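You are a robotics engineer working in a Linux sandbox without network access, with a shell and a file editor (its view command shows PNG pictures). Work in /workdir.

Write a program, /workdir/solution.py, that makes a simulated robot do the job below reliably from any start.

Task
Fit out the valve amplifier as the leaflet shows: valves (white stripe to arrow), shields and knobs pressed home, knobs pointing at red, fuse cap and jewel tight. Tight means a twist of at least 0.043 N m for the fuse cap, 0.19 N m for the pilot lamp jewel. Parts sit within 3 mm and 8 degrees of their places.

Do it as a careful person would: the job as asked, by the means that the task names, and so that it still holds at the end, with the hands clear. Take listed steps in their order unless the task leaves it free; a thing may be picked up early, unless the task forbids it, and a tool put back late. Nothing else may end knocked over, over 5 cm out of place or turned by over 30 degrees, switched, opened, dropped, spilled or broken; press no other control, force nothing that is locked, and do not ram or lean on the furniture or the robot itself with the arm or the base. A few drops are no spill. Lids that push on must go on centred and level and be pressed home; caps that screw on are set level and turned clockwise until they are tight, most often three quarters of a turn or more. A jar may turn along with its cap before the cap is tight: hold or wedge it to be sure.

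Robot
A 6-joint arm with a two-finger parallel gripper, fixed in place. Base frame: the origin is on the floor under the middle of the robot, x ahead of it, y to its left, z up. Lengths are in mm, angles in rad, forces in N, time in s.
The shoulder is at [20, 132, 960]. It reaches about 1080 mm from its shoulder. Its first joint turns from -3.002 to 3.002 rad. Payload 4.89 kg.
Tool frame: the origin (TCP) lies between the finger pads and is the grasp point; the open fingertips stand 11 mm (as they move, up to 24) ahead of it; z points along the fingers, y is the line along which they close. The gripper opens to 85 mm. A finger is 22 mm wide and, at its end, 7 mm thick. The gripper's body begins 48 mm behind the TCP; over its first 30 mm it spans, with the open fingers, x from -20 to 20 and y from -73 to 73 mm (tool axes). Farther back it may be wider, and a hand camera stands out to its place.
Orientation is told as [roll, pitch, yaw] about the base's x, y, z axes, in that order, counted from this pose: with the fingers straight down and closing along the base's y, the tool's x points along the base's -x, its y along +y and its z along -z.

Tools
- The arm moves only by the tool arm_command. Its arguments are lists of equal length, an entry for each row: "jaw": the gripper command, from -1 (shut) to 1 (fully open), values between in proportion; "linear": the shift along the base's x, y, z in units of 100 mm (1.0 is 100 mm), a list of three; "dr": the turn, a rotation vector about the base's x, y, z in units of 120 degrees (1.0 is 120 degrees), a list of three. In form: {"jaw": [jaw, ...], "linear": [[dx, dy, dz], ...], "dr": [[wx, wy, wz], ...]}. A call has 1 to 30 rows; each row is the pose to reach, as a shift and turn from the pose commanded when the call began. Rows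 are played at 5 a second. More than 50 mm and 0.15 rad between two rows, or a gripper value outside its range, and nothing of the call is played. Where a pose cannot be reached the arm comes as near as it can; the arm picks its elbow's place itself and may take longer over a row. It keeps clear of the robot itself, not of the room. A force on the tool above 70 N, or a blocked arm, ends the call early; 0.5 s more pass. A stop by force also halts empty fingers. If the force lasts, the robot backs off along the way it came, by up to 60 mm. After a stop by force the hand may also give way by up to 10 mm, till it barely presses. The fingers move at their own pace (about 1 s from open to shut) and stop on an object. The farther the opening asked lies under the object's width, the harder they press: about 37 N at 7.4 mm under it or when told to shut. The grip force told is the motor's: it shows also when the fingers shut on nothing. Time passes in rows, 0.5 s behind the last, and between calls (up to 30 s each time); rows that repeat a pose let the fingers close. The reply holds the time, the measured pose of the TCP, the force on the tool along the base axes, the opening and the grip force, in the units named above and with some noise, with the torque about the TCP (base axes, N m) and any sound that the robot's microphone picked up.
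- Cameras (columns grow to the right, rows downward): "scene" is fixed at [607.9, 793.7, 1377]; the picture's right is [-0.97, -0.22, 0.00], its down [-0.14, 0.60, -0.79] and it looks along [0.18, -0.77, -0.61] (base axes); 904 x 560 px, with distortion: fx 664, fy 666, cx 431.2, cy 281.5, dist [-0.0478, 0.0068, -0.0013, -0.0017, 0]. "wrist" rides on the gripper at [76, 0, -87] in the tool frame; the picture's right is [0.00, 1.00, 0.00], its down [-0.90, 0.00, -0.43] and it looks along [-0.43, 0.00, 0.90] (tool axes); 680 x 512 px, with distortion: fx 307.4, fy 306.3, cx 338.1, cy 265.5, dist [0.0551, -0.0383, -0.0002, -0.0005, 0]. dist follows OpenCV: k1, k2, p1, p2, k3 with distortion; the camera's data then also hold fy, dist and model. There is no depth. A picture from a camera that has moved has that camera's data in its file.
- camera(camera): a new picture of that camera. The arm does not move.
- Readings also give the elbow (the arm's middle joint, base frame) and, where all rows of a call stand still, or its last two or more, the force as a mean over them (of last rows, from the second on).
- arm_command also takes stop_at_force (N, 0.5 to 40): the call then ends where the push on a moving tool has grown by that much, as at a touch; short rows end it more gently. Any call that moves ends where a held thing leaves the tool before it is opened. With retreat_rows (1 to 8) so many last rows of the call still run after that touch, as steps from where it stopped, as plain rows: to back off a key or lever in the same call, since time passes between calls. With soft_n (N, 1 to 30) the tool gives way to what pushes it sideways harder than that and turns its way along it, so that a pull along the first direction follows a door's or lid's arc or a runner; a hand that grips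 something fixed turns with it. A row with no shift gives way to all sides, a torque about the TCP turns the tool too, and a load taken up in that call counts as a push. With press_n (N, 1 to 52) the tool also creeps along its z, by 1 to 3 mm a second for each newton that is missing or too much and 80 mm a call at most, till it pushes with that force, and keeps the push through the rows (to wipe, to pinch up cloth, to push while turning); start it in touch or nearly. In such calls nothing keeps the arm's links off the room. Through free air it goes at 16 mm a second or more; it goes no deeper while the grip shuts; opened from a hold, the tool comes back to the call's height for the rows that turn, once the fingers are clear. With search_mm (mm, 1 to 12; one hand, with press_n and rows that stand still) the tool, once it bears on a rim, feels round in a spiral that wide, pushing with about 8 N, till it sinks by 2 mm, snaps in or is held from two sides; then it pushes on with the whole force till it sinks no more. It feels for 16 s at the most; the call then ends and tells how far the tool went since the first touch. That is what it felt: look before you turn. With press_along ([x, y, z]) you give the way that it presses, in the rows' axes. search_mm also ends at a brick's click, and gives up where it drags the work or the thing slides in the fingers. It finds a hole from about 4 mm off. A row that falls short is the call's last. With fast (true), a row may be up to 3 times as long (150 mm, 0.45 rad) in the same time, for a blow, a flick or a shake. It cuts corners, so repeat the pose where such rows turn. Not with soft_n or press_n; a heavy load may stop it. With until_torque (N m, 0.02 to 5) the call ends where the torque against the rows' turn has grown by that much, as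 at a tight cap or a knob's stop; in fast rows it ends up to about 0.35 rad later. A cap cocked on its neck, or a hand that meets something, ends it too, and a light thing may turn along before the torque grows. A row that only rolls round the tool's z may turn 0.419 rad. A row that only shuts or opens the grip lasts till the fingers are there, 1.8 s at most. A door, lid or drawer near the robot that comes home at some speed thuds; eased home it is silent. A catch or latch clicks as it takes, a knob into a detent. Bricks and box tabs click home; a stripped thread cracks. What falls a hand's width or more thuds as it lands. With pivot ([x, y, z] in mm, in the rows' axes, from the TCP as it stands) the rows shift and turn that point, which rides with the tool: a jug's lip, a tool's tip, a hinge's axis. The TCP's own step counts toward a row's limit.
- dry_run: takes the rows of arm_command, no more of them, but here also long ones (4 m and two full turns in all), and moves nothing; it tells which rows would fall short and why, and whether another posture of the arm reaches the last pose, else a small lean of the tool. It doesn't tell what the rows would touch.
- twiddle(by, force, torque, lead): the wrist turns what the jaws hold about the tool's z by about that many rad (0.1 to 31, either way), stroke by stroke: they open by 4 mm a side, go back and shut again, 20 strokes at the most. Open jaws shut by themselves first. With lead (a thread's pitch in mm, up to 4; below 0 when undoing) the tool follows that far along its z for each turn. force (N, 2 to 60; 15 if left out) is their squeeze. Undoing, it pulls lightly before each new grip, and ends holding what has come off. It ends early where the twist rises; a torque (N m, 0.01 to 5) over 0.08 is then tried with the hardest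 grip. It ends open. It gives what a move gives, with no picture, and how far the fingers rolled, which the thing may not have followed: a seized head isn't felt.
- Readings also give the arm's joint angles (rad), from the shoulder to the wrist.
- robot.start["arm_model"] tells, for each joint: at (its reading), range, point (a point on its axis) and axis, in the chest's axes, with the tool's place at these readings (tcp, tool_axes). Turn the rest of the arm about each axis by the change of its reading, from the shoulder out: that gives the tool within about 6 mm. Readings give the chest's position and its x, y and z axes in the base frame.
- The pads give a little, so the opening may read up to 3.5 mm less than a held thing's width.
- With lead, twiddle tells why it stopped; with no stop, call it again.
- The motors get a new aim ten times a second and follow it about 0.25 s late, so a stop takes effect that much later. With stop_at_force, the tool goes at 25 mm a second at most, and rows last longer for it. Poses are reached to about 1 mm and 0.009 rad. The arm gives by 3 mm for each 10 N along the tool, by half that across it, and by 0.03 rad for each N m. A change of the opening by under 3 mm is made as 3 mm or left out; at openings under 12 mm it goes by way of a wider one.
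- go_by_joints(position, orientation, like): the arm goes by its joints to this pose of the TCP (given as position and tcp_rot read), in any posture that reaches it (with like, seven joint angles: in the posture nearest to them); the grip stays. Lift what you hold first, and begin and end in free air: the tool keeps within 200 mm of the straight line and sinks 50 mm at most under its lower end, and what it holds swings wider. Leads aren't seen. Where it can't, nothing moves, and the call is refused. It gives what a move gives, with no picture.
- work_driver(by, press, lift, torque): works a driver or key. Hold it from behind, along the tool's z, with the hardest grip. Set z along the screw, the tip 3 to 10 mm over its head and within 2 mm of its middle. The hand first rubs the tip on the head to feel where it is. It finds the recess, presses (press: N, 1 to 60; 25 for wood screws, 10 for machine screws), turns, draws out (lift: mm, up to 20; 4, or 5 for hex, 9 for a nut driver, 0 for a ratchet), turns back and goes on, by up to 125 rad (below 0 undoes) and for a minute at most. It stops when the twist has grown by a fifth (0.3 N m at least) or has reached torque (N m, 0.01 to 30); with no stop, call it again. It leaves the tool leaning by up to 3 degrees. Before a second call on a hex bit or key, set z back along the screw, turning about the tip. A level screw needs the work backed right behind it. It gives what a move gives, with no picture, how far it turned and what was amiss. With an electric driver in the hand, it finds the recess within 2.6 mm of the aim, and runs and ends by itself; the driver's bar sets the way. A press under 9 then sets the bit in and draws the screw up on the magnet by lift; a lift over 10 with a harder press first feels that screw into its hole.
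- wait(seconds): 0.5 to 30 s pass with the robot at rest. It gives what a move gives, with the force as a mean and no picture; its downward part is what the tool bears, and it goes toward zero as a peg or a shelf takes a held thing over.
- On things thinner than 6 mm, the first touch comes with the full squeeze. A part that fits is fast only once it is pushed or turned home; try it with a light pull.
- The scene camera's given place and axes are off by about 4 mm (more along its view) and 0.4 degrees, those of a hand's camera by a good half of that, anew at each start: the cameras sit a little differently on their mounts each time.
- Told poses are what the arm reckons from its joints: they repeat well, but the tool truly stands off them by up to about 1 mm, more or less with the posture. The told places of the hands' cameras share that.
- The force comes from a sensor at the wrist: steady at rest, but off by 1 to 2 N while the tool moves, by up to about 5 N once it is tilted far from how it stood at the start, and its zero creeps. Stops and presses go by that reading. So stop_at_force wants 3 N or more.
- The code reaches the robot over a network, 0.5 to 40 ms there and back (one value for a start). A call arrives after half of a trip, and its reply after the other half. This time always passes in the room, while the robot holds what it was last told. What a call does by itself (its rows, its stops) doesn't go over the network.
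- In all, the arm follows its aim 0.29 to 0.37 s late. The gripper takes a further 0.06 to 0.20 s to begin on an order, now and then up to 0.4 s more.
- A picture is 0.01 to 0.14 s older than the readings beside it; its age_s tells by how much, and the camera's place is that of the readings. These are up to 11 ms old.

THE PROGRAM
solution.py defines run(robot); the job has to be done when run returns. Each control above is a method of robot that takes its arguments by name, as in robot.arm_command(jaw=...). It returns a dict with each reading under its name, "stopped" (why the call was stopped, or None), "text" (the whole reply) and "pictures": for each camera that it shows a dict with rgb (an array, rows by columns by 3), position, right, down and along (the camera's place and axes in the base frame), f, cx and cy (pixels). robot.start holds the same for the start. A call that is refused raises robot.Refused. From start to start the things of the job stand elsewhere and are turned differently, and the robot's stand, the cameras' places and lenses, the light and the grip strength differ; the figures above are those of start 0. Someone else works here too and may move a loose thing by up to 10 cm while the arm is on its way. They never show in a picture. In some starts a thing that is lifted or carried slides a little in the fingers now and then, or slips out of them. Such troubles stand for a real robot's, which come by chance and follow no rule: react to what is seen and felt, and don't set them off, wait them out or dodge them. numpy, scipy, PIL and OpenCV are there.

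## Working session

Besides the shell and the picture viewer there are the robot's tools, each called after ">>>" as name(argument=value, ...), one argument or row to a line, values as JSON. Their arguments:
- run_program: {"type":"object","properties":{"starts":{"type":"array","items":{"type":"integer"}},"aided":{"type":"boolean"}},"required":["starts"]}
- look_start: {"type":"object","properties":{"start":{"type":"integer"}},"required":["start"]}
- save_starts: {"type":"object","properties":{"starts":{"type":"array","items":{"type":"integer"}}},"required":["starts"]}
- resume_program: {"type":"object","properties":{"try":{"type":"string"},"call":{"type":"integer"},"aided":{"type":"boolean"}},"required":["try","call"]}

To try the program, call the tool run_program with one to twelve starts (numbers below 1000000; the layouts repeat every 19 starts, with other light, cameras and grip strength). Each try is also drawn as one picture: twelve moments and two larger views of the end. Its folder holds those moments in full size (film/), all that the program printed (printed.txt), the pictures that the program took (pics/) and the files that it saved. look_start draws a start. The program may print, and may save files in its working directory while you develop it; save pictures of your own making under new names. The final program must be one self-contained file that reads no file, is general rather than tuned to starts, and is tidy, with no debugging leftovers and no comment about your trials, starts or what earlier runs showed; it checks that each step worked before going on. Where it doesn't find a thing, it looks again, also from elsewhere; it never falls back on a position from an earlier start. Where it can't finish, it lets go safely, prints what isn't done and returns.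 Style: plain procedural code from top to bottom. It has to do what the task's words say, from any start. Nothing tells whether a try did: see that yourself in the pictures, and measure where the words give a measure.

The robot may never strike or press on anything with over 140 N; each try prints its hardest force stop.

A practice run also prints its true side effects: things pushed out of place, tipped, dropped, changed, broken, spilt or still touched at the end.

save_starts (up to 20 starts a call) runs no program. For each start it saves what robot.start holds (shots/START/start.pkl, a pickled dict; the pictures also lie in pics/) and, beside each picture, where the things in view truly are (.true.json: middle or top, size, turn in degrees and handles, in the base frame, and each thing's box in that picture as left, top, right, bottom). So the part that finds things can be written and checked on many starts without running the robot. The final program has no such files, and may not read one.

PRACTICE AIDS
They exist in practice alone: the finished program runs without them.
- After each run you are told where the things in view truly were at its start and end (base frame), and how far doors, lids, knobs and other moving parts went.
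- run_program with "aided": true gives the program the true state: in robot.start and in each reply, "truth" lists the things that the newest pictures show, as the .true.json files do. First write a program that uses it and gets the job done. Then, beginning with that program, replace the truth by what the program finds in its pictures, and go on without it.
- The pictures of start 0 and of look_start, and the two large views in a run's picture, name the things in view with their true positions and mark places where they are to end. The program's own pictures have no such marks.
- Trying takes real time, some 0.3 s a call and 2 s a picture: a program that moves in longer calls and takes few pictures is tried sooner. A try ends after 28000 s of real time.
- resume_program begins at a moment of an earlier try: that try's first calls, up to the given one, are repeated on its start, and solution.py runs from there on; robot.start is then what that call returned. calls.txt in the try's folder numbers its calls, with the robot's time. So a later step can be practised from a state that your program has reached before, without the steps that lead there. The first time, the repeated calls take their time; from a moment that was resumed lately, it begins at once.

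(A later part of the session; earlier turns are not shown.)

```bash
cd /workdir && cat src/a_head.py src/b_room.py src/c_motion.py
```

```text
"""Fits out the valve amplifier in the order of its leaflet.

Lengths are in mm, angles in rad, forces in N. Poses are 4 x 4 matrices in the robot's base frame.
A part's own frame stands at its foot with z along its axis; a valve's stripe lies towards -y and a
knob points towards +y. The chassis frame lies in the middle of the deck, with the controls at -y.
"""
from types import SimpleNamespace as Record

import cv2
import numpy as np
from scipy import ndimage
from scipy.optimize import least_squares
from scipy.spatial import cKDTree
from scipy.spatial.transform import Rotation

# ---------------------------------------------------------------- the things of the job

BENCH = 740.0
DECK = BENCH + 55
BLOCK_TOP = BENCH + 20
BLOCK_HOLES = (-120, -60, 0, 60, 120)
PINS = 13.5
VALVES = ("preamp valve", "power valve", "rectifier valve")
KEYED = VALVES + ("knob",)

# outline: (height, radius) from the foot up.  width: between the pads.  hold: height at which the tool's
# axis crosses the part's.  low: lowest height for the fingertips.  entry: height above home at which the part
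# rests once it has found its hole.  rise: height above home at which it hangs free.  push: force that seats it.
KINDS = {
    "preamp valve": Record(outline=[(0, 15.75), (18, 15.75), (18.1, 14), (46, 14), (52, 10), (54.5, 3)],
                           width=28, hold=35, low=20, entry=11.5, rise=27, push=27),
    "power valve": Record(outline=[(0, 15.75), (18, 15.75), (18.1, 14.75), (64, 14.75), (70, 10), (72.5, 3)],
                          width=29.5, hold=44, low=26, entry=11.5, rise=27, push=27),
    "rectifier valve": Record(outline=[(0, 15.75), (18, 15.75), (18.1, 14.75), (50, 19.5), (70, 14), (80, 13), (88, 4)],
                              width=38, hold=50, low=33, entry=11.5, rise=27, push=27),
    "shield": Record(outline=[(0, 20), (60, 20), (66, 17.5)], width=40, hold=46, low=28, entry=12, rise=64, push=25),
    "fuse": Record(outline=[(0, 3.15), (32, 3.15)], width=6.3, hold=27, low=21, entry=7, rise=25, push=0),
    "jewel": Record(outline=[(0, 9.75), (9, 9.75), (14, 7), (17, 2)], width=19.5, hold=6, low=1.5, entry=4, rise=16, push=0),
    "fuse cap": Record(outline=[(0, 9.5), (16, 9.5)], width=19, hold=10, low=2.5, entry=5, rise=18, push=0),
    "knob": Record(outline=[(0, 13), (16, 13)], width=14.4, hold=11, low=4.5, entry=8, rise=18, push=22),
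}

# The leaflet's steps: what goes in, and where its foot ends in the chassis frame.
STEPS = (
    ("preamp valve", (-145, 0, 4)), ("preamp valve", (-75, 0, 4)),
    ("shield", (-145, 0, 1)), ("shield", (-75, 0, 1)),
    ("power valve", (-5, 0, 4)), ("power valve", (60, 0, 4)),
    ("rectifier valve", (135, 0, 4)),
    ("fuse", (135, -60, -1)), ("fuse cap", (135, -60, 13)), ("jewel", (65, -60, 3)),
    ("knob", (-140, -60, 4)), ("knob", (-75, -60, 4)), ("knob", (-10, -60, 4)),
)
TIGHT = {"fuse cap": 0.043, "jewel": 0.19}

# ---------------------------------------------------------------- geometry

UP = np.array([0.0, 0.0, 1.0])
FINGERS_DOWN = np.diag([-1.0, 1.0, -1.0, 1.0])
FIRST_JOINT = np.array([60.0, 0.0, 960.0])
CAMERA_OUT = 76.0


def shift(x, y, z):
    pose = np.eye(4)
    pose[:3, 3] = x, y, z
    return pose


def turn(x, y, z):
    pose = np.eye(4)
    pose[:3, :3] = cv2.Rodrigues(np.array([x, y, z], float))[0]
    return pose


def raised(pose, by):
    return shift(0, 0, by) @ pose


def inverse(pose):
    return np.linalg.inv(pose)


def placed(pose, points):
    return np.asarray(points, float) @ pose[:3, :3].T + pose[:3, 3]


def nudged(pose, by):
    """The pose shifted by by[:3] and turned about its own origin by by[3:], both in base axes."""
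    result = turn(*by[3:]) @ pose
    result[:3, 3] = pose[:3, 3] + by[:3]
    return result


def difference(start, end):
    """The nudge that takes start to end."""
    return np.r_[end[:3, 3] - start[:3, 3], Rotation.from_matrix(end[:3, :3] @ start[:3, :3].T).as_rotvec()]


def length(vector):
    return np.linalg.norm(vector, axis=-1)


def unit(vector):
    return vector / np.maximum(length(vector), 1e-9)[..., None]


def wrapped(angle):
    return (angle + np.pi) % (2 * np.pi) - np.pi


def heading(vector):
    return np.arctan2(vector[1], vector[0])


def outward(point):
    """The level direction from the robot to a point."""
    return unit((point - FIRST_JOINT) * (1, 1, 0))


def swing(axis):
    """The shortest rotation vector that takes the vertical to this axis."""
    return unit(np.cross(UP, axis)) * np.arccos(np.clip(axis[2], -1, 1))


def stands(pose):
    return pose[2, 2] > 0.999


def ring(radius, height, count):
    angles = np.arange(count) * 2 * np.pi / count
    return np.c_[radius * np.cos(angles), radius * np.sin(angles), np.full(count, float(height))]


def lattice(xs, ys, zs):
    return np.stack(np.meshgrid(xs, ys, zs, indexing="ij"), -1).reshape(-1, 3).astype(float)


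# ---------------------------------------------------------------- reach and clearance

def arm_posture(tool):
    """Reach to spare, the last joint's angle, and points along the wrist's links."""
    along = tool[:3, 2]
    wrist = tool[:3, 3] - 242 * along
    x, y, _ = wrist - FIRST_JOINT
    first = np.arctan2(y, x) - np.arcsin(min(134 / np.hypot(x, y), 1))
    side = np.array([-np.sin(first), np.cos(first), 0])
    link = unit(np.cross(side, along))
    forearm = wrist + 100 * link - 134 * side
    stretch = length(forearm - FIRST_JOINT)
    roll = np.arctan2(-link @ tool[:3, 1], link @ tool[:3, 0])
    return Record(spare=min(817 - stretch, stretch - 260), roll=roll,
                  links=np.array([wrist, wrist + 100 * link, forearm + 67 * side, forearm]))


def fingertip(width):
    """How far the fingertips stand ahead of the TCP at this opening."""
    return np.interp(width, (30, 40, 60, 85), (24, 22.3, 18.6, 11))


def hand_boxes(width):
    """The half of the hand at +y as rounded boxes in the tool frame: middles, half sizes and radii."""
    tip, pad = fingertip(width), width / 2
    knuckle = 62 + width / 8
    boxes = np.array([
        (-11, 11, pad, pad + 8, tip - 20, tip, 0),
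        (-11, 11, pad, pad + 15, tip - 38, tip - 20, 0),
        (-14, 14, pad, pad + 31, -80, tip - 38, 0),
        (-20, 20, 0, pad + 25, -80, tip - 45, 0),
        (-14, 14, 0, knuckle, -95, tip - 68, 0),
        (-30, 30, 0, 40, -100, -72, 0),
        (0, 0, 0, 0, -240, -105, 41),
        (-55, -38, 0, 20, -122, -84, 0),
        (30, 100, 0, 15, -122, -80, 0)], float)
    return (boxes[:, 1:6:2] + boxes[:, 0:6:2]) / 2, (boxes[:, 1:6:2] - boxes[:, 0:6:2]) / 2, boxes[:, 6]


def clearance(points, tool, width, load=None):
    """The gap, up to 30 mm, between the points and the hand, its wrist and the part that it carries."""
    middles, halves, radii = hand_boxes(width)
    local = placed(inverse(tool), points)
    local[:, 1] = np.abs(local[:, 1])
    near = local[(np.abs(local[:, 0] - 22) < 108) & (local[:, 1] < 103) & (local[:, 2] < 54)]
    gaps = [30.0, np.min(length(np.maximum(np.abs(near[:, None] - middles) - halves, 0)) - radii, initial=30)]
    slope = tool[2, :3] * (1, 0, 1) - np.abs(tool[2, :3]) * (0, 1, 0)
    above_bench = tool[2, 3] + middles @ slope - halves @ np.abs(slope) - radii - BENCH
    gaps += [above_bench[1:].min(), 12 * above_bench[0]]
    for link in arm_posture(tool).links:
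        high = points[points[:, 2] > link[2] - 92]
        gaps += [np.min(length(high - link), initial=92) - 62, link[2] - 62 - BENCH]
    if load is not None:
        outline = np.array(KINDS[load.kind].outline)
        local = placed(load.grasp @ inverse(tool), points)
        below = np.maximum(-PINS * (load.kind in VALVES) - local[:, 2], local[:, 2] - outline[-1, 0])
        beside = length(local[:, :2]) - outline[:, 1].max()
        gaps.append(np.hypot(np.maximum(below, 0), np.maximum(beside, 0)).min())
    return np.min(gaps)


def box_points(x0, x1, y0, y1, z0, z1):
    """Points on the top and the sides of a box."""
    points = lattice(*(np.linspace(a, b, int((b - a) / 7) + 2) for a, b in ((x0, x1), (y0, y1), (z0, z1))))
    return points[np.isin(points[:, 0], (x0, x1)) | np.isin(points[:, 1], (y0, y1)) | (points[:, 2] == z1)]


def round_points(outline):
    """Points on the top and the side of a turned shape."""
    heights, radii = np.transpose(outline)
    levels = np.linspace(heights[0], heights[-1], int(np.ptp(heights) / 6) + 2)
    return np.vstack([ring(np.interp(z, heights, radii), z, 16) for z in levels] + [ring(radii[-1] / 2, heights[-1], 6)])


def chassis_points():
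    posts = [(-110, 68, 16, 50), (-145, 0, 17.5, 9), (-75, 0, 17.5, 9), (135, -60, 5, 9), (65, -60, 3, 9),
             (-140, -60, 1, 12), (-75, -60, 1, 12), (-10, -60, 1, 12)]
    return np.vstack([box_points(-180, 180, -95, 95, -55, -9), box_points(72, 158, 44, 92, 0, 67),
                      box_points(-54, 14, 44, 92, 0, 53)]
                     + [round_points([(0, radius), (top, radius)]) + (x, y, 0) for x, y, radius, top in posts]
                     + [lattice(np.linspace(-180, 180, 70), (-95, 95), 0), lattice((-180, 180), np.linspace(-95, 95, 38), 0)])


def obstacles(job, but=None):
    """Points on everything that stands on the bench."""
    clouds = [job.clutter, placed(job.chassis, chassis_points())]
    for block in job.blocks:
        corners = corners_of(block.kind)
        clouds.append(placed(block.pose, box_points(*np.c_[corners.min(0), corners.max(0)].ravel())))
    for part in job.loose:
        if part is not but:
            clouds.append(placed(part.pose, round_points(KINDS[part.kind].outline)))
    for kind, place in job.fitted:
        clouds.append(placed(job.chassis, round_points(KINDS[kind].outline) + place))
    return np.vstack(clouds)


# ---------------------------------------------------------------- choosing a grasp

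GRASP_TURNS = np.radians(np.arange(0, 360, 10))
UPRIGHT_TILTS = np.radians([0, 5, -5, 10, -10, 14, -14, 18, -18, 21, -21, 24, -24, 27, -27, 30, -30])
SIDE_TILTS = np.radians(np.arange(-120, 121, 7.5))
OPEN_BY = 14
# The rectifier's glass has sixteen faces, and it rolls in the fingers unless the pads lie on two of them.
FACET = np.pi / 8


def grasp_pose(kind, about, tilt, upright):
    """The tool's pose in the part's frame: turned about the part's axis, then tilted about the closing line."""
    shape = KINDS[kind]
    if kind == "rectifier valve":
        about = (np.floor(about / FACET) + 0.5) * FACET
    depth = (shape.hold - shape.low - 11 * abs(np.sin(tilt))) / np.cos(tilt) if upright else 6
    return (shift(0, 0, shape.hold) @ turn(0, 0, about) @ turn(0, tilt, 0) @ FINGERS_DOWN
            @ shift(0, 0, depth - fingertip(shape.width)))


def backed_off(tool, by):
    """The tool drawn back as nearly upward as the plane of its pads allows."""
    return shift(*(by * unit(UP - tool[2, 1] * tool[:3, 1]))) @ tool


def pose_cost(points, tool, width, rise):
    """How awkward it is to work at this pose and up to rise above it; infinite where it can't be done."""
    low, high = arm_posture(tool), arm_posture(raised(tool, rise))
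    spare = min(low.spare, high.spare)
    if spare < 4 or abs(low.roll) > 2.97 or tool[2, 2] > -0.3:
        return np.inf
    gap = clearance(points, tool, width)
    if gap < 3:
        return np.inf
    return ((max(0, 1 - spare / 25) * 2) ** 2 + (max(0, 1 - gap / 14) * 3) ** 2 + 8 * abs(tool[2, 1])
            + max(0, abs(low.roll) - 2.7) * 2 + abs(low.roll) / 20)


def arrival_costs(points, kind, goal, grasps):
    """How awkward it is to bring a part to the goal by each of a round of grasps, with room to turn one that screws on."""
    costs = [pose_cost(points, goal @ grasp, KINDS[kind].width + 9, KINDS[kind].rise) for grasp in grasps]
    return np.mean([np.roll(costs, k) for k in ((-2, -1, 0, 1, 2) if kind in TIGHT else (0,))], axis=0)


def plan_grasp(job, part, goals, keyed):
    """The best way to take a part to one of the goals, or None. Unless it is keyed, it may arrive turned about its axis."""
    points, best = obstacles(job, part), None
    upright, handiest = stands(part.pose), np.mean([length(swing(pose[:3, 2])) for pose in [part.pose] + goals[:1]])
    for tilt in UPRIGHT_TILTS if upright else sorted(SIDE_TILTS, key=lambda tilt: abs(abs(tilt) - handiest)):
        start = np.full(len(GRASP_TURNS), 4 * abs(abs(tilt) - handiest))
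        if best is not None and start[0] >= best.cost:
            break
        if part.kind == "knob" and upright:
            askew = np.abs(np.cos(GRASP_TURNS))
            start += np.where(askew > (0.01 if keyed else 0.7), np.inf, 15 * askew)
        if part.kind in VALVES and keyed:
            start += np.maximum(np.abs(wrapped(GRASP_TURNS - np.pi / 2)) - 0.15, 0) ** 2 * 5
        grasps = [grasp_pose(part.kind, about, tilt, upright) for about in GRASP_TURNS]
        for i in np.flatnonzero(np.isfinite(start)):
            start[i] += pose_cost(points, part.pose @ grasps[i], KINDS[part.kind].width + OPEN_BY, 25)
        for goal in goals if np.isfinite(start).any() else ():
            end = arrival_costs(points, part.kind, goal, grasps)
            i, j = [np.argmin(start + end)] * 2 if keyed else (np.argmin(start), np.argmin(end))
            if start[i] + end[j] < (np.inf if best is None else best.cost):
                best = Record(cost=start[i] + end[j], grasp=grasps[i], goal=goal @ grasps[j] @ inverse(grasps[i]))
    return best


# ---------------------------------------------------------------- moving the arm

def measured(job):
    pose = shift(*job.reply["position"])
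    pose[:3, :3] = Rotation.from_euler("xyz", job.reply["tcp_rot"]).as_matrix()
    return pose @ FINGERS_DOWN


def felt(job):
    """The force and the torque on the tool, counted from the last reading in free air."""
    return np.r_[job.reply["force"], job.reply["torque"]] - job.tare


def play(job, poses, widths=None, **options):
    """Plays the poses as rows. Tells whether all of them were played."""
    widths = [job.width] * len(poses) if widths is None else widths
    for first in range(0, len(poses), 21):
        rows = np.array([difference(job.aim, pose) for pose in poses[first:first + 21]])
        last = first + len(rows) - 1
        job.reply = job.robot.arm_command(
            jaw=[float(width) / 42.5 - 1 for width in widths[first:last + 1]], linear=(rows[:, :3] / 100).tolist(),
            dr=(rows[:, 3:] / np.radians(120)).tolist(), **options)
        job.heard += job.reply["text"]
        job.aim, job.width = poses[last], widths[last]
        error = difference(job.aim, measured(job))
        cut_short = job.reply["stopped"] or "out of reach" in job.reply["text"]
        drifted = length(felt(job)[:3]) < 3 and (length(error[:3]) > 1 or length(error[3:]) > 0.01)
        if cut_short or drifted or "press_n" in options:
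            job.aim = measured(job)
        if cut_short:
            return False
    return True


def line(start, end, step=40.0):
    """Evenly spaced poses from start (left out) to end."""
    whole = difference(start, end)
    count = int(max(length(whole[:3]) / step, length(whole[3:]) / 0.13)) + 1
    return [nudged(start, whole * k / count) for k in range(1, count + 1)]


def move(job, pose, step=40.0, **options):
    return play(job, line(job.aim, pose, step) + [pose], **options)


def set_fingers(job, width):
    play(job, [job.aim], [width])


def within_reach(tool):
    """The pose, leant outward and drawn in by as little as lets the arm reach it."""
    out = outward(tool[:3, 3])
    for _ in range(100):
        if arm_posture(tool).spare >= 3:
            break
        tool = nudged(tool, np.r_[-0.5 * out, 0.005 * np.cross(out, UP)])
    return tool


def crossing(start, end):
    """Poses from start to end that turn the way round which the last joint allows."""
    leans = [swing(-pose[:3, 2]) for pose in (start, end)]
    first, last = (heading((turn(*-lean) @ pose @ FINGERS_DOWN)[:, 0]) for lean, pose in zip(leans, (start, end)))
    step, lean, short = end[:3, 3] - start[:3, 3], leans[1] - leans[0], wrapped(last - first)
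    ways = []
    for roll in (short, short - np.copysign(2 * np.pi, short)):
        count = int(max(length(step) / 40, (length(lean) + abs(roll)) / 0.125)) + 1
        ways.append([within_reach(shift(*(start[:3, 3] + s * step)) @ turn(*(leans[0] + s * lean))
                                  @ turn(0, 0, first + s * roll) @ FINGERS_DOWN) for s in np.linspace(0, 1, count + 1)])
    return min(ways, key=lambda way: np.abs(np.diff([arm_posture(pose).roll for pose in way])).sum())


def travel(job, goal, width=None):
    """Goes up, across and down to a pose, no higher than it takes to keep well clear of everything."""
    points = obstacles(job, job.held)
    width = job.width if width is None else width
    span = KINDS[job.held.kind].width if job.held else max(width, job.width)
    lowest = max(job.aim[2, 3], goal[2, 3])
    for height in np.arange(lowest, max(lowest, 1010) + 1, 15):
        way = crossing(raised(job.aim, height - job.aim[2, 3]), raised(goal, height - goal[2, 3]))
        if all(clearance(points, pose, span, job.held) > 18 for a, b in zip(way, way[1:]) for pose in [a] + line(a, b, 22)):
            break
    lift = line(job.aim, way[0], 25)
    poses = lift + [pose for a, b in zip([way[0]] + way, way + [way[-1]]) for pose in line(a, b, 48)]
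    poses = [within_reach(pose) for pose in poses + line(way[-1], goal, 25) + [goal]]
    arrived = play(job, poses, [job.width] * len(lift) + [width] * (len(poses) - len(lift)))
    if arrived and length(job.reply["force"]) < 9:
        job.tare = job.tare + felt(job)
    return arrived
```

```bash
cd /workdir && cat src/d_pictures.py src/e_looks.py
```

```text
# ---------------------------------------------------------------- pictures

def view_of(job, shot, camera):
    """A picture without its distortion, with the hand and the blank border marked as hidden."""
    lens = np.array([[shot["f"], 0, shot["cx"]], [0, shot.get("fy", shot["f"]), shot["cy"]], [0, 0, 1]])
    distortion = np.array(shot.get("dist", np.zeros(5)), float)
    rgb = np.ascontiguousarray(shot["rgb"], np.uint8)
    view = Record(rgb=cv2.undistort(rgb, lens, distortion).astype(np.float32), lens=lens, told=np.eye(4))
    view.told[:3] = np.transpose([shot["right"], shot["down"], shot["along"], shot["position"]])
    set_mount(view, job.mount if camera == "wrist" else np.zeros(6))
    hidden = np.uint8(cv2.undistort(np.full(rgb.shape[:2], 255, np.uint8), lens, distortion) < 250)
    if camera == "wrist":
        middles, halves, _ = hand_boxes(job.reply["opening"])
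        for middle, half in zip(middles[:6], halves):
            for side in (1, -1):
                corners = (middle + half * lattice((-1, 1), (-1, 1), (-1, 1))) * (1, side, 1)
                paint(hidden, pixels(view, placed(measured(job), corners)), 1)
    view.hidden = cv2.dilate(hidden, np.ones((5, 5), np.uint8)) > 0
    return view


def take_picture(job, camera="wrist"):
    return view_of(job, job.robot.camera(camera=camera)["pictures"][camera], camera)


def set_mount(view, mount):
    """Places the camera: mount is how far it sits from its told pose, in its own axes."""
    view.pose = view.told @ shift(*mount[:3]) @ turn(*mount[3:])
    view.matrix = view.lens @ inverse(view.pose)[:3]


def pixels(view, points):
    seen = points @ view.matrix[:, :3].T + view.matrix[:, 3]
    return seen[..., :2] / np.maximum(seen[..., 2:], 10)


def paint(image, corners, value):
    cv2.fillConvexPoly(image, cv2.convexHull(np.int32(np.clip(corners, -8000, 8000) * 16)), value, shift=4)


def sampled(view, image, points):
    """The image's values at a grid of points in the room, and whether each is in sight."""
    spots = np.float32(np.clip(pixels(view, points), -9, 9999))
    ahead = (points - view.pose[:3, 3]) @ view.pose[:3, 2] > 10
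    in_sight = cv2.remap(np.uint8(~view.hidden), spots, None, cv2.INTER_NEAREST) > 0
    return cv2.remap(image, spots, None, cv2.INTER_LINEAR), in_sight & ahead


def sheet(half_x, half_y, step):
    """A level grid of points round the origin, x along its rows."""
    xs, ys = np.meshgrid(np.arange(-half_x, half_x + step / 2, step), np.arange(-half_y, half_y + step / 2, step))
    return np.dstack([xs, ys, np.zeros_like(xs)])


# ---------------------------------------------------------------- finding the chassis

SOCKETS = [place[0] for kind, place in STEPS if kind in VALVES]
SHAFTS = [place[0] for kind, place in STEPS if kind == "knob"]
# Patches of the deck that are easy to match: middle and half size.
LANDMARKS = ([((x, 0, 4), (10.5, 10.5)) for x in SOCKETS] + [((x, -29, 0), (10, 10)) for x in SOCKETS]
             + [((x + side, -58, 0), (7, 16)) for x in SHAFTS for side in (-19, 19)])


def deck_shade(points):
    """How bright the deck is in red light at these points of the chassis frame."""
    x, y = points[..., 0], points[..., 1]
    shade = np.where((np.abs(x) < 180) & (np.abs(y) < 95), 0.6, 0.25)
    shade[(np.abs(x) < 176) & (np.abs(y + 63.5) < 27.5)] = 0.15
    shade[((np.abs(x - 115) < 43) | (np.abs(x + 20) < 34)) & (np.abs(y - 68) < 22)] = 0.15
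    for socket in SOCKETS:
        spot = x - socket + 1j * y
        pin = 8.75 * np.exp(1j * (np.floor(np.angle(spot) * 4 / np.pi) + 0.5) * np.pi / 4)
        shade[np.abs(spot) < 14.3] = 0.85
        shade[(np.abs(spot) < 4) | (np.abs(spot - pin) < 1.4) | (np.abs(spot + 4.3j) < 1.3)] = 0.15
        shade[(y > -33.4) & (y < -21.4 - 2 * np.abs(x - socket))] = 0.15
    for shaft in SHAFTS:
        spot = y + 60 + 1j * (x - shaft)
        tick = spot * np.exp(-1j * np.clip(np.round(np.angle(spot) * 6 / np.pi), -4, 4) * np.pi / 6)
        shade[(np.abs(tick.real - 18.75) < 2.25) & (np.abs(tick.imag) < 0.6)] = 0.85
    return np.float32(shade)


def spot_chassis(view):
    """The pose on the mat at which the chassis best matches a picture, or None."""
    step = 5.0
    grid = sheet(700, 1000, step) + (600, 0, DECK)
    red, in_sight = sampled(view, cv2.GaussianBlur(view.rgb[..., 0], (0, 0), 1), grid)
    mat = sampled(view, likeness(tints(view), MAT), grid)[0] * in_sight
    bare, bench, best = np.argwhere(cv2.blur(mat, (5, 5)) > 0.8), np.zeros(mat.shape, np.uint8), (0.2, None)
    if not len(bare):
        return None
    paint(bench, bare[:, ::-1], 1)
    for yaw in np.radians(np.arange(0, 360, 3)):
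        local = placed(turn(0, 0, -yaw), sheet(210, 210, step))
        deck = (np.abs(local[..., :2]) < (180, 95)).all(-1)
        shade = cv2.GaussianBlur(deck_shade(local), (0, 0), 0.7)
        pattern = deck * (shade - shade[deck].mean()) / shade[deck].std()
        alike, level, power, covered = (
            cv2.filter2D(np.float32(image), -1, np.float32(weights / deck.sum()))
            for image, weights in ((red, pattern), (red, deck), (red ** 2, deck), (bench * (in_sight - mat), deck)))
        _, score, _, (column, row) = cv2.minMaxLoc(alike / np.sqrt(np.abs(power - level ** 2) + 50) * covered ** 2)
        if score > best[0]:
            best = (score, shift(*grid[row, column]) @ turn(0, 0, yaw))
    return best[1]


def sight_landmarks(view, chassis, reach):
    """The landmarks found within reach mm of where they should be, each as its chassis point and its pixel."""
    found, step = [], 0.5
    for middle, (half_x, half_y) in LANDMARKS:
        patch, in_sight = sampled(view, view.rgb, placed(chassis, sheet(half_x + reach, half_y + reach, step) + middle))
        if in_sight.mean() < 0.5:
            continue
        blur = length(placed(chassis, middle) - view.pose[:3, 3]) / view.lens[0, 0] * 0.7
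        fine = cv2.GaussianBlur(deck_shade(sheet(half_x, half_y, step / 3) + middle), (0, 0), 3 * blur / step)
        match = cv2.matchTemplate(patch[..., 0].copy(), fine[::3, ::3].copy(), cv2.TM_CCOEFF_NORMED)
        _, score, _, peak = cv2.minMaxLoc(cv2.resize(match, None, fx=5, fy=5, interpolation=cv2.INTER_LANCZOS4))
        offset = (np.array(peak) - 2) / 5 * step - reach
        if score > (0.93 if middle[1] == -29 else 0.75) and np.abs(offset).max() < reach - step:
            found.append((middle, pixels(view, placed(chassis, np.r_[offset, 0] + middle))))
    return found


def locate_chassis(job, views, reaches, calibrate=False):
    """Refines the chassis pose, and if asked the wrist camera's mount, from the landmarks. Tells how many agree."""
    agreeing = 0
    for reach in reaches:
        sightings = [(view, sight_landmarks(view, job.chassis, reach)) for view in views]
        sightings = [(view, *map(np.array, zip(*found))) for view, found in sightings if found]
        if not sightings:
            return 0
        leeway = np.r_[reach / 3, reach / 3, reach / 1000, np.repeat((2.5, 0.005), 3) * calibrate]

        def errors(guess):
            change = guess * leeway
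            chassis = job.chassis @ shift(*change[:2], 0) @ turn(0, 0, change[2])
            for view in views:
                set_mount(view, job.mount + change[3:])
            misses = [pixels(view, placed(chassis, points)) - spots for view, points, spots in sightings]
            return np.r_[np.vstack(misses).ravel(), guess]

        best = least_squares(errors, np.zeros(9), loss="soft_l1" if reach > 6 else "cauchy").x
        agreeing = int((length(errors(best)[:-9].reshape(-1, 2)) < 2.5).sum())
        change = best * leeway
        job.chassis, job.mount = job.chassis @ shift(*change[:2], 0) @ turn(0, 0, change[2]), job.mount + change[3:]
    return agreeing


# ---------------------------------------------------------------- what the things look like

# Ranges of log brightness, redness and yellowness, each counted from that of the bench's green mat.
MATERIALS = {
    "mat": ((-0.7, 0.35), (-0.10, 0.07), (-0.06, 0.08)),
    "black": ((-3.0, -0.25), (0.10, 0.42), (-0.22, 0.11)),
    "sooty": ((-3.0, -0.8), (-0.02, 0.32), (-0.22, 0.02)),
    "charcoal": ((-3.0, 0.0), (0.15, 0.38), (-0.22, -0.04)),
    "hollow": ((-3.0, -0.5), (-0.15, 0.25), (-0.15, 0.08)),
    "steel": ((-1.2, 0.9), (0.13, 0.33), (-0.25, 0.02)),
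    "metal": ((0.1, 1.2), (0.17, 0.35), (-0.22, -0.04)),
    "paint": ((-0.6, 0.8), (0.13, 0.25), (-0.21, -0.12)),
    "cream": ((-0.15, 1.1), (0.21, 0.33), (-0.08, 0.10)),
    "red": ((-1.4, 0.2), (0.66, 2.50), (-0.20, 0.18)),
    "brown": ((-1.0, -0.05), (0.45, 0.68), (-0.03, 0.35)),
    "wood": ((-0.2, 0.8), (0.36, 0.50), (0.05, 0.20)),
    "shaded wood": ((-1.1, -0.1), (0.33, 0.62), (0.05, 0.38)),
    "mirror": ((-3.0, 3.0), (-3.0, 3.0), (-3.0, 3.0)),
}
MATERIAL_NUMBER = {name: number for number, name in enumerate(MATERIALS)}
MATERIAL_RANGES = np.float32(list(MATERIALS.values()))
MAT, MIRROR = MATERIAL_NUMBER["mat"], MATERIAL_NUMBER["mirror"]


def turned(*outline):
    return np.vstack([ring(radius, height, 20) for height, radius in outline])


def valve_pieces(material, top, radius):
    return [(material, turned((0, 15.75), (18, 15.75))), ("steel", turned((-10, 8.5), (0, 9))),
            ("steel", turned((26, 10.5))), ("steel", turned((19, 7.5), (top - 14, 7.5))),
            ("steel", turned((top - 14, radius - 0.5), (top - 7.5, radius - 1), (top - 2.5, radius - 5), (top, 2)))]


# Each thing as convex pieces: material and corners. The first piece is the one that is searched for.
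PIECES = {
    "preamp valve": valve_pieces("red", 54.5, 14),
    "power valve": valve_pieces("black", 72.5, 14.75),
    "rectifier valve": valve_pieces("brown", 88, 13.5),
    "shield": [("metal", turned((62, 19.3), (66, 17.8))), ("hollow", turned((66.1, 8.7))), ("mirror", turned((0, 20), (60, 20)))],
    "fuse": [("metal", turned((0, 3.15), (32, 3.15)))],
    "jewel": [("red", turned((9.5, 8.7), (12.5, 7.9), (15.3, 5.4), (17, 1))), ("mirror", turned((0, 10), (9.5, 10)))],
    "fuse cap": [("charcoal", turned((16, 9.3))), ("sooty", turned((0, 9.5), (15, 9.5)))],
    "knob": [("cream", turned((0, 11.2), (3, 11.2))), ("cream", turned((3, 7.5), (16, 7))),
             ("cream", np.vstack([lattice((-4.2, 4.2), (-12, 7), (3, 15.5)), lattice((-0.6, 0.6), 17, (3, 15.5))])),
             ("steel", lattice((-0.7, 0.7), (1, 16), 16))],
    "valve block": [("wood", lattice((-150, 150), (-26, 26), 0)), ("shaded wood", lattice((-150, 150), (-26, 26), (-20, 0)))]
                   + [("shaded wood", turned((0.5, 11)) + (x, 0, 0)) for x in BLOCK_HOLES],
    "fuse block": [("wood", lattice((-22, 22), (-18, 18), 0)), ("shaded wood", lattice((-22, 22), (-18, 18), (-16, 0)))],
    "chassis": [("steel", lattice((-180, 180), (-95, 95), (-55, 0))), ("paint", lattice((-180, 180), (-95, 95), 0)),
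                ("charcoal", lattice((-176, 176), (-91, -36), 0)),
                ("charcoal", np.vstack([lattice((72, 158), (57, 79), (0, 67)), lattice((82, 148), (44, 92), (8, 57))])),
                ("charcoal", np.vstack([lattice((-54, 14), (57, 79), (0, 53)), lattice((-45, 5), (44, 92), (7, 45))])),
                ("metal", turned((0, 16), (51, 16)) + (-110, 68, 0))]
               + [("mirror", turned((0, 19), (8, 19)) + (x, 0, 0)) for x in SOCKETS]
               + [("mirror", turned((0, 11), (13, 6)) + (x, -60, 0)) for x in SHAFTS + [65]],
}
# The rectifier's glass bulge shows only from straight above.
BULGE = ("steel", turned((50, 19.3)))
# The parts that look different when they lie, and the tilt at which each part lies.
LYING_PIECES = {
    "shield": [("steel", turned((0, 20), (60, 20), (66, 17.8))), ("hollow", turned((66.1, 17.8)))],
    "fuse": [("steel", turned((0, 3.15), (32, 3.15)))],
    "jewel": [("red", turned((9.5, 8.7), (12.5, 7.9), (15.3, 5.4), (17, 1))), ("steel", turned((0, 10), (9.5, 10))),
              ("red", turned((-0.1, 6)))],
    "fuse cap": [("black", turned((0, 9.5), (16, 9.5)))],
}
LYING_TILT = {"preamp valve": 1.62, "power valve": 1.59, "rectifier valve": 1.5, "shield": 1.57, "fuse": 1.57,
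              "jewel": 2.16, "fuse cap": 1.57, "knob": 1.92}


def pieces_of(kind, pose):
    return PIECES[kind] if stands(pose) else LYING_PIECES.get(kind, PIECES[kind])


def corners_of(kind):
    return np.vstack([corners for _, corners in PIECES[kind]])


def in_painting_order(view, kind, pose):
    """The thing's pieces as material and pixels, those that lie behind first."""
    eye = placed(inverse(pose), view.pose[:3, 3])
    bulges = kind == "rectifier valve" and length(eye[:2]) < 0.2 * eye[2]
    pieces = sorted(pieces_of(kind, pose) + [BULGE] * int(bulges), key=lambda piece: -abs(eye[2] - piece[1][:, 2].mean()))
    return [(material, pixels(view, placed(pose, corners))) for material, corners in pieces]


def tints(view):
    """Each pixel's brightness, redness and yellowness, counted from the mat's."""
    if not hasattr(view, "tints"):
        red, green, blue = np.moveaxis(np.log(cv2.GaussianBlur(view.rgb, (0, 0), 0.8) + 10), -1, 0)
        view.tints = np.dstack([green, red - green, green - blue])
        mat = (red - green < -0.14) & (green - blue > 0.03) & ~view.hidden
        view.tints -= np.median(view.tints[mat], axis=0) if mat.sum() > 2000 else np.float32((4.65, -0.24, 0.18))
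    return view.tints


def likeness(tint, material):
    """From 0 to 1, how well the tints suit the material, given by its number, or one for each pixel."""
    ranges = MATERIAL_RANGES[material]
    excess = (tint - np.clip(tint, ranges[..., 0], ranges[..., 1])) / np.float32((0.2, 0.05, 0.04))
    return np.exp(-0.5 * np.einsum("...i,...i", excess, excess))


def known_things(job, but=None):
    """Kind and pose of everything that has been found."""
    return ([("chassis", job.chassis)] + [(thing.kind, thing.pose) for thing in job.blocks + job.loose if thing is not but]
            + [(kind, job.chassis @ shift(*place)) for kind, place in job.fitted])


def backdrop(view, things, point=None):
    """The material expected at each pixel, and where known things hide what is at the point."""
    eye = view.pose[:3, 3]
    expected, hidden = np.zeros(view.hidden.shape, np.uint8), np.uint8(view.hidden)
    for kind, pose in sorted(things, key=lambda thing: (thing[0] in KINDS, -length(thing[1][:3, 3] - eye))):
        for material, corners in in_painting_order(view, kind, pose):
            paint(expected, corners, MATERIAL_NUMBER[material])
        if point is not None:
            local_eye, local_point = placed(inverse(pose), [eye, point])
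            for _, corners in PIECES[kind]:
                nearest = np.clip(local_point, corners.min(0), corners.max(0))
                if (local_eye - nearest) @ (local_point - nearest) < 0:
                    paint(hidden, pixels(view, placed(pose, corners)), 1)
    return expected, hidden > 0


# ---------------------------------------------------------------- matching a thing to pictures

def cut_outs(views, things, kind, pose, margin):
    """From each view, the patch round a thing, with how much better than the backdrop each of its materials suits."""
    corners = placed(pose, corners_of(kind))
    middle, patches = corners.mean(0), []
    materials = sorted({piece[0] for piece in PIECES[kind] + LYING_PIECES.get(kind, [])} - {"mirror"})
    for view in views:
        spots = pixels(view, corners)
        border = margin * view.lens[0, 0] / max((middle - view.pose[:3, 3]) @ view.pose[:3, 2], 10) + 4
        left, top = np.int32(np.clip(spots.min(0) - border, 0, view.hidden.shape[::-1]))
        right, bottom = np.int32(np.clip(spots.max(0) + border, 0, view.hidden.shape[::-1]))
        if min(right - left, bottom - top) < 1.5 * border:
            continue
        window = np.s_[top:bottom, left:right]
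        expected, hidden = (image[window] for image in backdrop(view, things, middle))
        shown = ~hidden & (expected != MIRROR) & ((expected == MAT) | (kind in KINDS))
        behind = likeness(tints(view)[window], expected)
        suits = np.array([behind] + [likeness(tints(view)[window], MATERIAL_NUMBER[name]) for name in materials])
        gains = np.array([cv2.GaussianBlur((np.maximum(suit, 0.35) - behind) * shown, (0, 0), 0.8) for suit in suits])
        patches.append(Record(view=view, corner=(left, top), shown=shown, expected=expected, suits=suits, gains=gains,
                              materials=["mirror"] + materials))
    return patches


def drawn(patch, kind, pose):
    """The thing in the patch: 0 beside it, else 1 plus the place of the material in the patch's list."""
    image = np.zeros(patch.shown.shape, np.uint8)
    for material, corners in in_painting_order(patch.view, kind, pose):
        paint(image, corners - patch.corner, 1 + patch.materials.index(material))
    return image


def evidence(patches, kind, pose):
    """How many more pixels are accounted for with the thing at this pose than without it."""
    total = 0.0
    for patch in patches:
        image = drawn(patch, kind, pose)
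        total += sum(patch.gains[k][image == k + 1].sum() for k in range(1, len(patch.gains)))
    return total


def agreement(patches, kind, pose):
    """From 0 to 1 each, how well the pictures show the thing's main colour, its body, and the backdrop all round it."""
    sums = np.zeros((3, 2))
    for patch in patches:
        image = drawn(patch, kind, pose)
        near, far = (cv2.dilate(image, np.ones((size, size), np.uint8)) > 0 for size in (5, 11))
        rim = patch.suits[0][far & ~near & patch.shown]
        sums[2] += rim.sum(), rim.size
        for k, material in list(enumerate(patch.materials))[1:]:
            area = (image == k + 1) & patch.shown
            telling = 1 - likeness(MATERIAL_RANGES[MATERIAL_NUMBER[material]].mean(-1), patch.expected[area])
            sums[1] += patch.gains[k][area] @ telling, telling.sum()
            if material == pieces_of(kind, pose)[0][0]:
                sums[0] += patch.suits[k][area].sum(), area.sum()
    return np.maximum(sums[:, 0], 0) / (sums[:, 1] + 25)


def best_pose(score, start, steps, finest):
    """Climbs to the nudge of the start pose that scores best; steps are the first strides along the six ways."""
    strides = [stride for stride in np.diag(np.array(steps, float)) if stride.any()]
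    nudge, best, scale = np.zeros(6), score(start), 1.0
    for _ in range(80):
        before = best
        for stride in strides:
            for sense in (scale, -scale):
                trial = score(nudged(start, nudge + sense * stride))
                if trial > best:
                    nudge, best = nudge + sense * stride, trial
                    break
        scale /= 1 if best > before else 2
        if scale < finest:
            break
    return nudged(start, nudge)


def floor_under(job, points):
    """The height of what a thing would rest on at these points."""
    floor = np.full(points.shape[:-1], BENCH)
    for kind, pose in known_things(job)[:1 + len(job.blocks)]:
        inside = (np.abs(placed(inverse(pose), points)) < PIECES[kind][0][1].max(0))[..., :2].all(-1)
        floor = np.where(inside, pose[2, 3], floor)
    return floor


def resting(kind, pose, floor):
    """The pose let down till the thing rests on the floor, or in the hole of a block if it stands upright there."""
    corners = np.vstack([corners_of(kind)] + [ring(4, -PINS, 12)] * (kind in VALVES))
    in_hole = stands(pose) and BENCH < floor < DECK
    sunk = in_hole * (PINS if kind in VALVES else 12 if kind == "fuse" else 0)
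    return raised(pose, floor - sunk - (corners @ pose[2, :3]).min() - pose[2, 3])


def leans(kind, pose):
    return not stands(pose) and abs(pose[2, 2] - np.cos(LYING_TILT[kind])) > 1e-3


def match(patches, kind, pose, floor, stride=3.0, finest=0.1):
    """The resting pose near the given one that suits the patches best."""
    spin = {"knob": 0.2, "fuse block": 0.1, "valve block": 0.03}.get(kind, 0) if stands(pose) else 0.12
    tip, middle = 0.12 * leans(kind, pose), shift(*corners_of(kind).mean(0))

    def settled(centred):
        return resting(kind, centred @ inverse(middle), floor)

    return settled(best_pose(lambda trial: evidence(patches, kind, settled(trial)), pose @ middle,
                             (stride, stride, 0, tip, tip, spin), finest))


def stances(kind, fallen):
    """The ways in which a thing of this kind may rest: lists of turns that differ only in heading."""
    headings = [turn(0, 0, yaw) for yaw in np.radians(np.arange(0, 360, 20))]
    ways = [headings[:9], headings[9:]] if kind == "knob" else [headings[:1] if kind in KINDS else headings[:9]]
    tilts = [LYING_TILT[kind]] + [1.0, 0.55] * (kind in VALVES + ("shield",)) if fallen else []
    return ways + [[way @ turn(0, tilt, 0) @ turn(0, 0, side) for way in headings]
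                   for tilt in tilts for side in (0, np.pi)[:len(ways)]]
```

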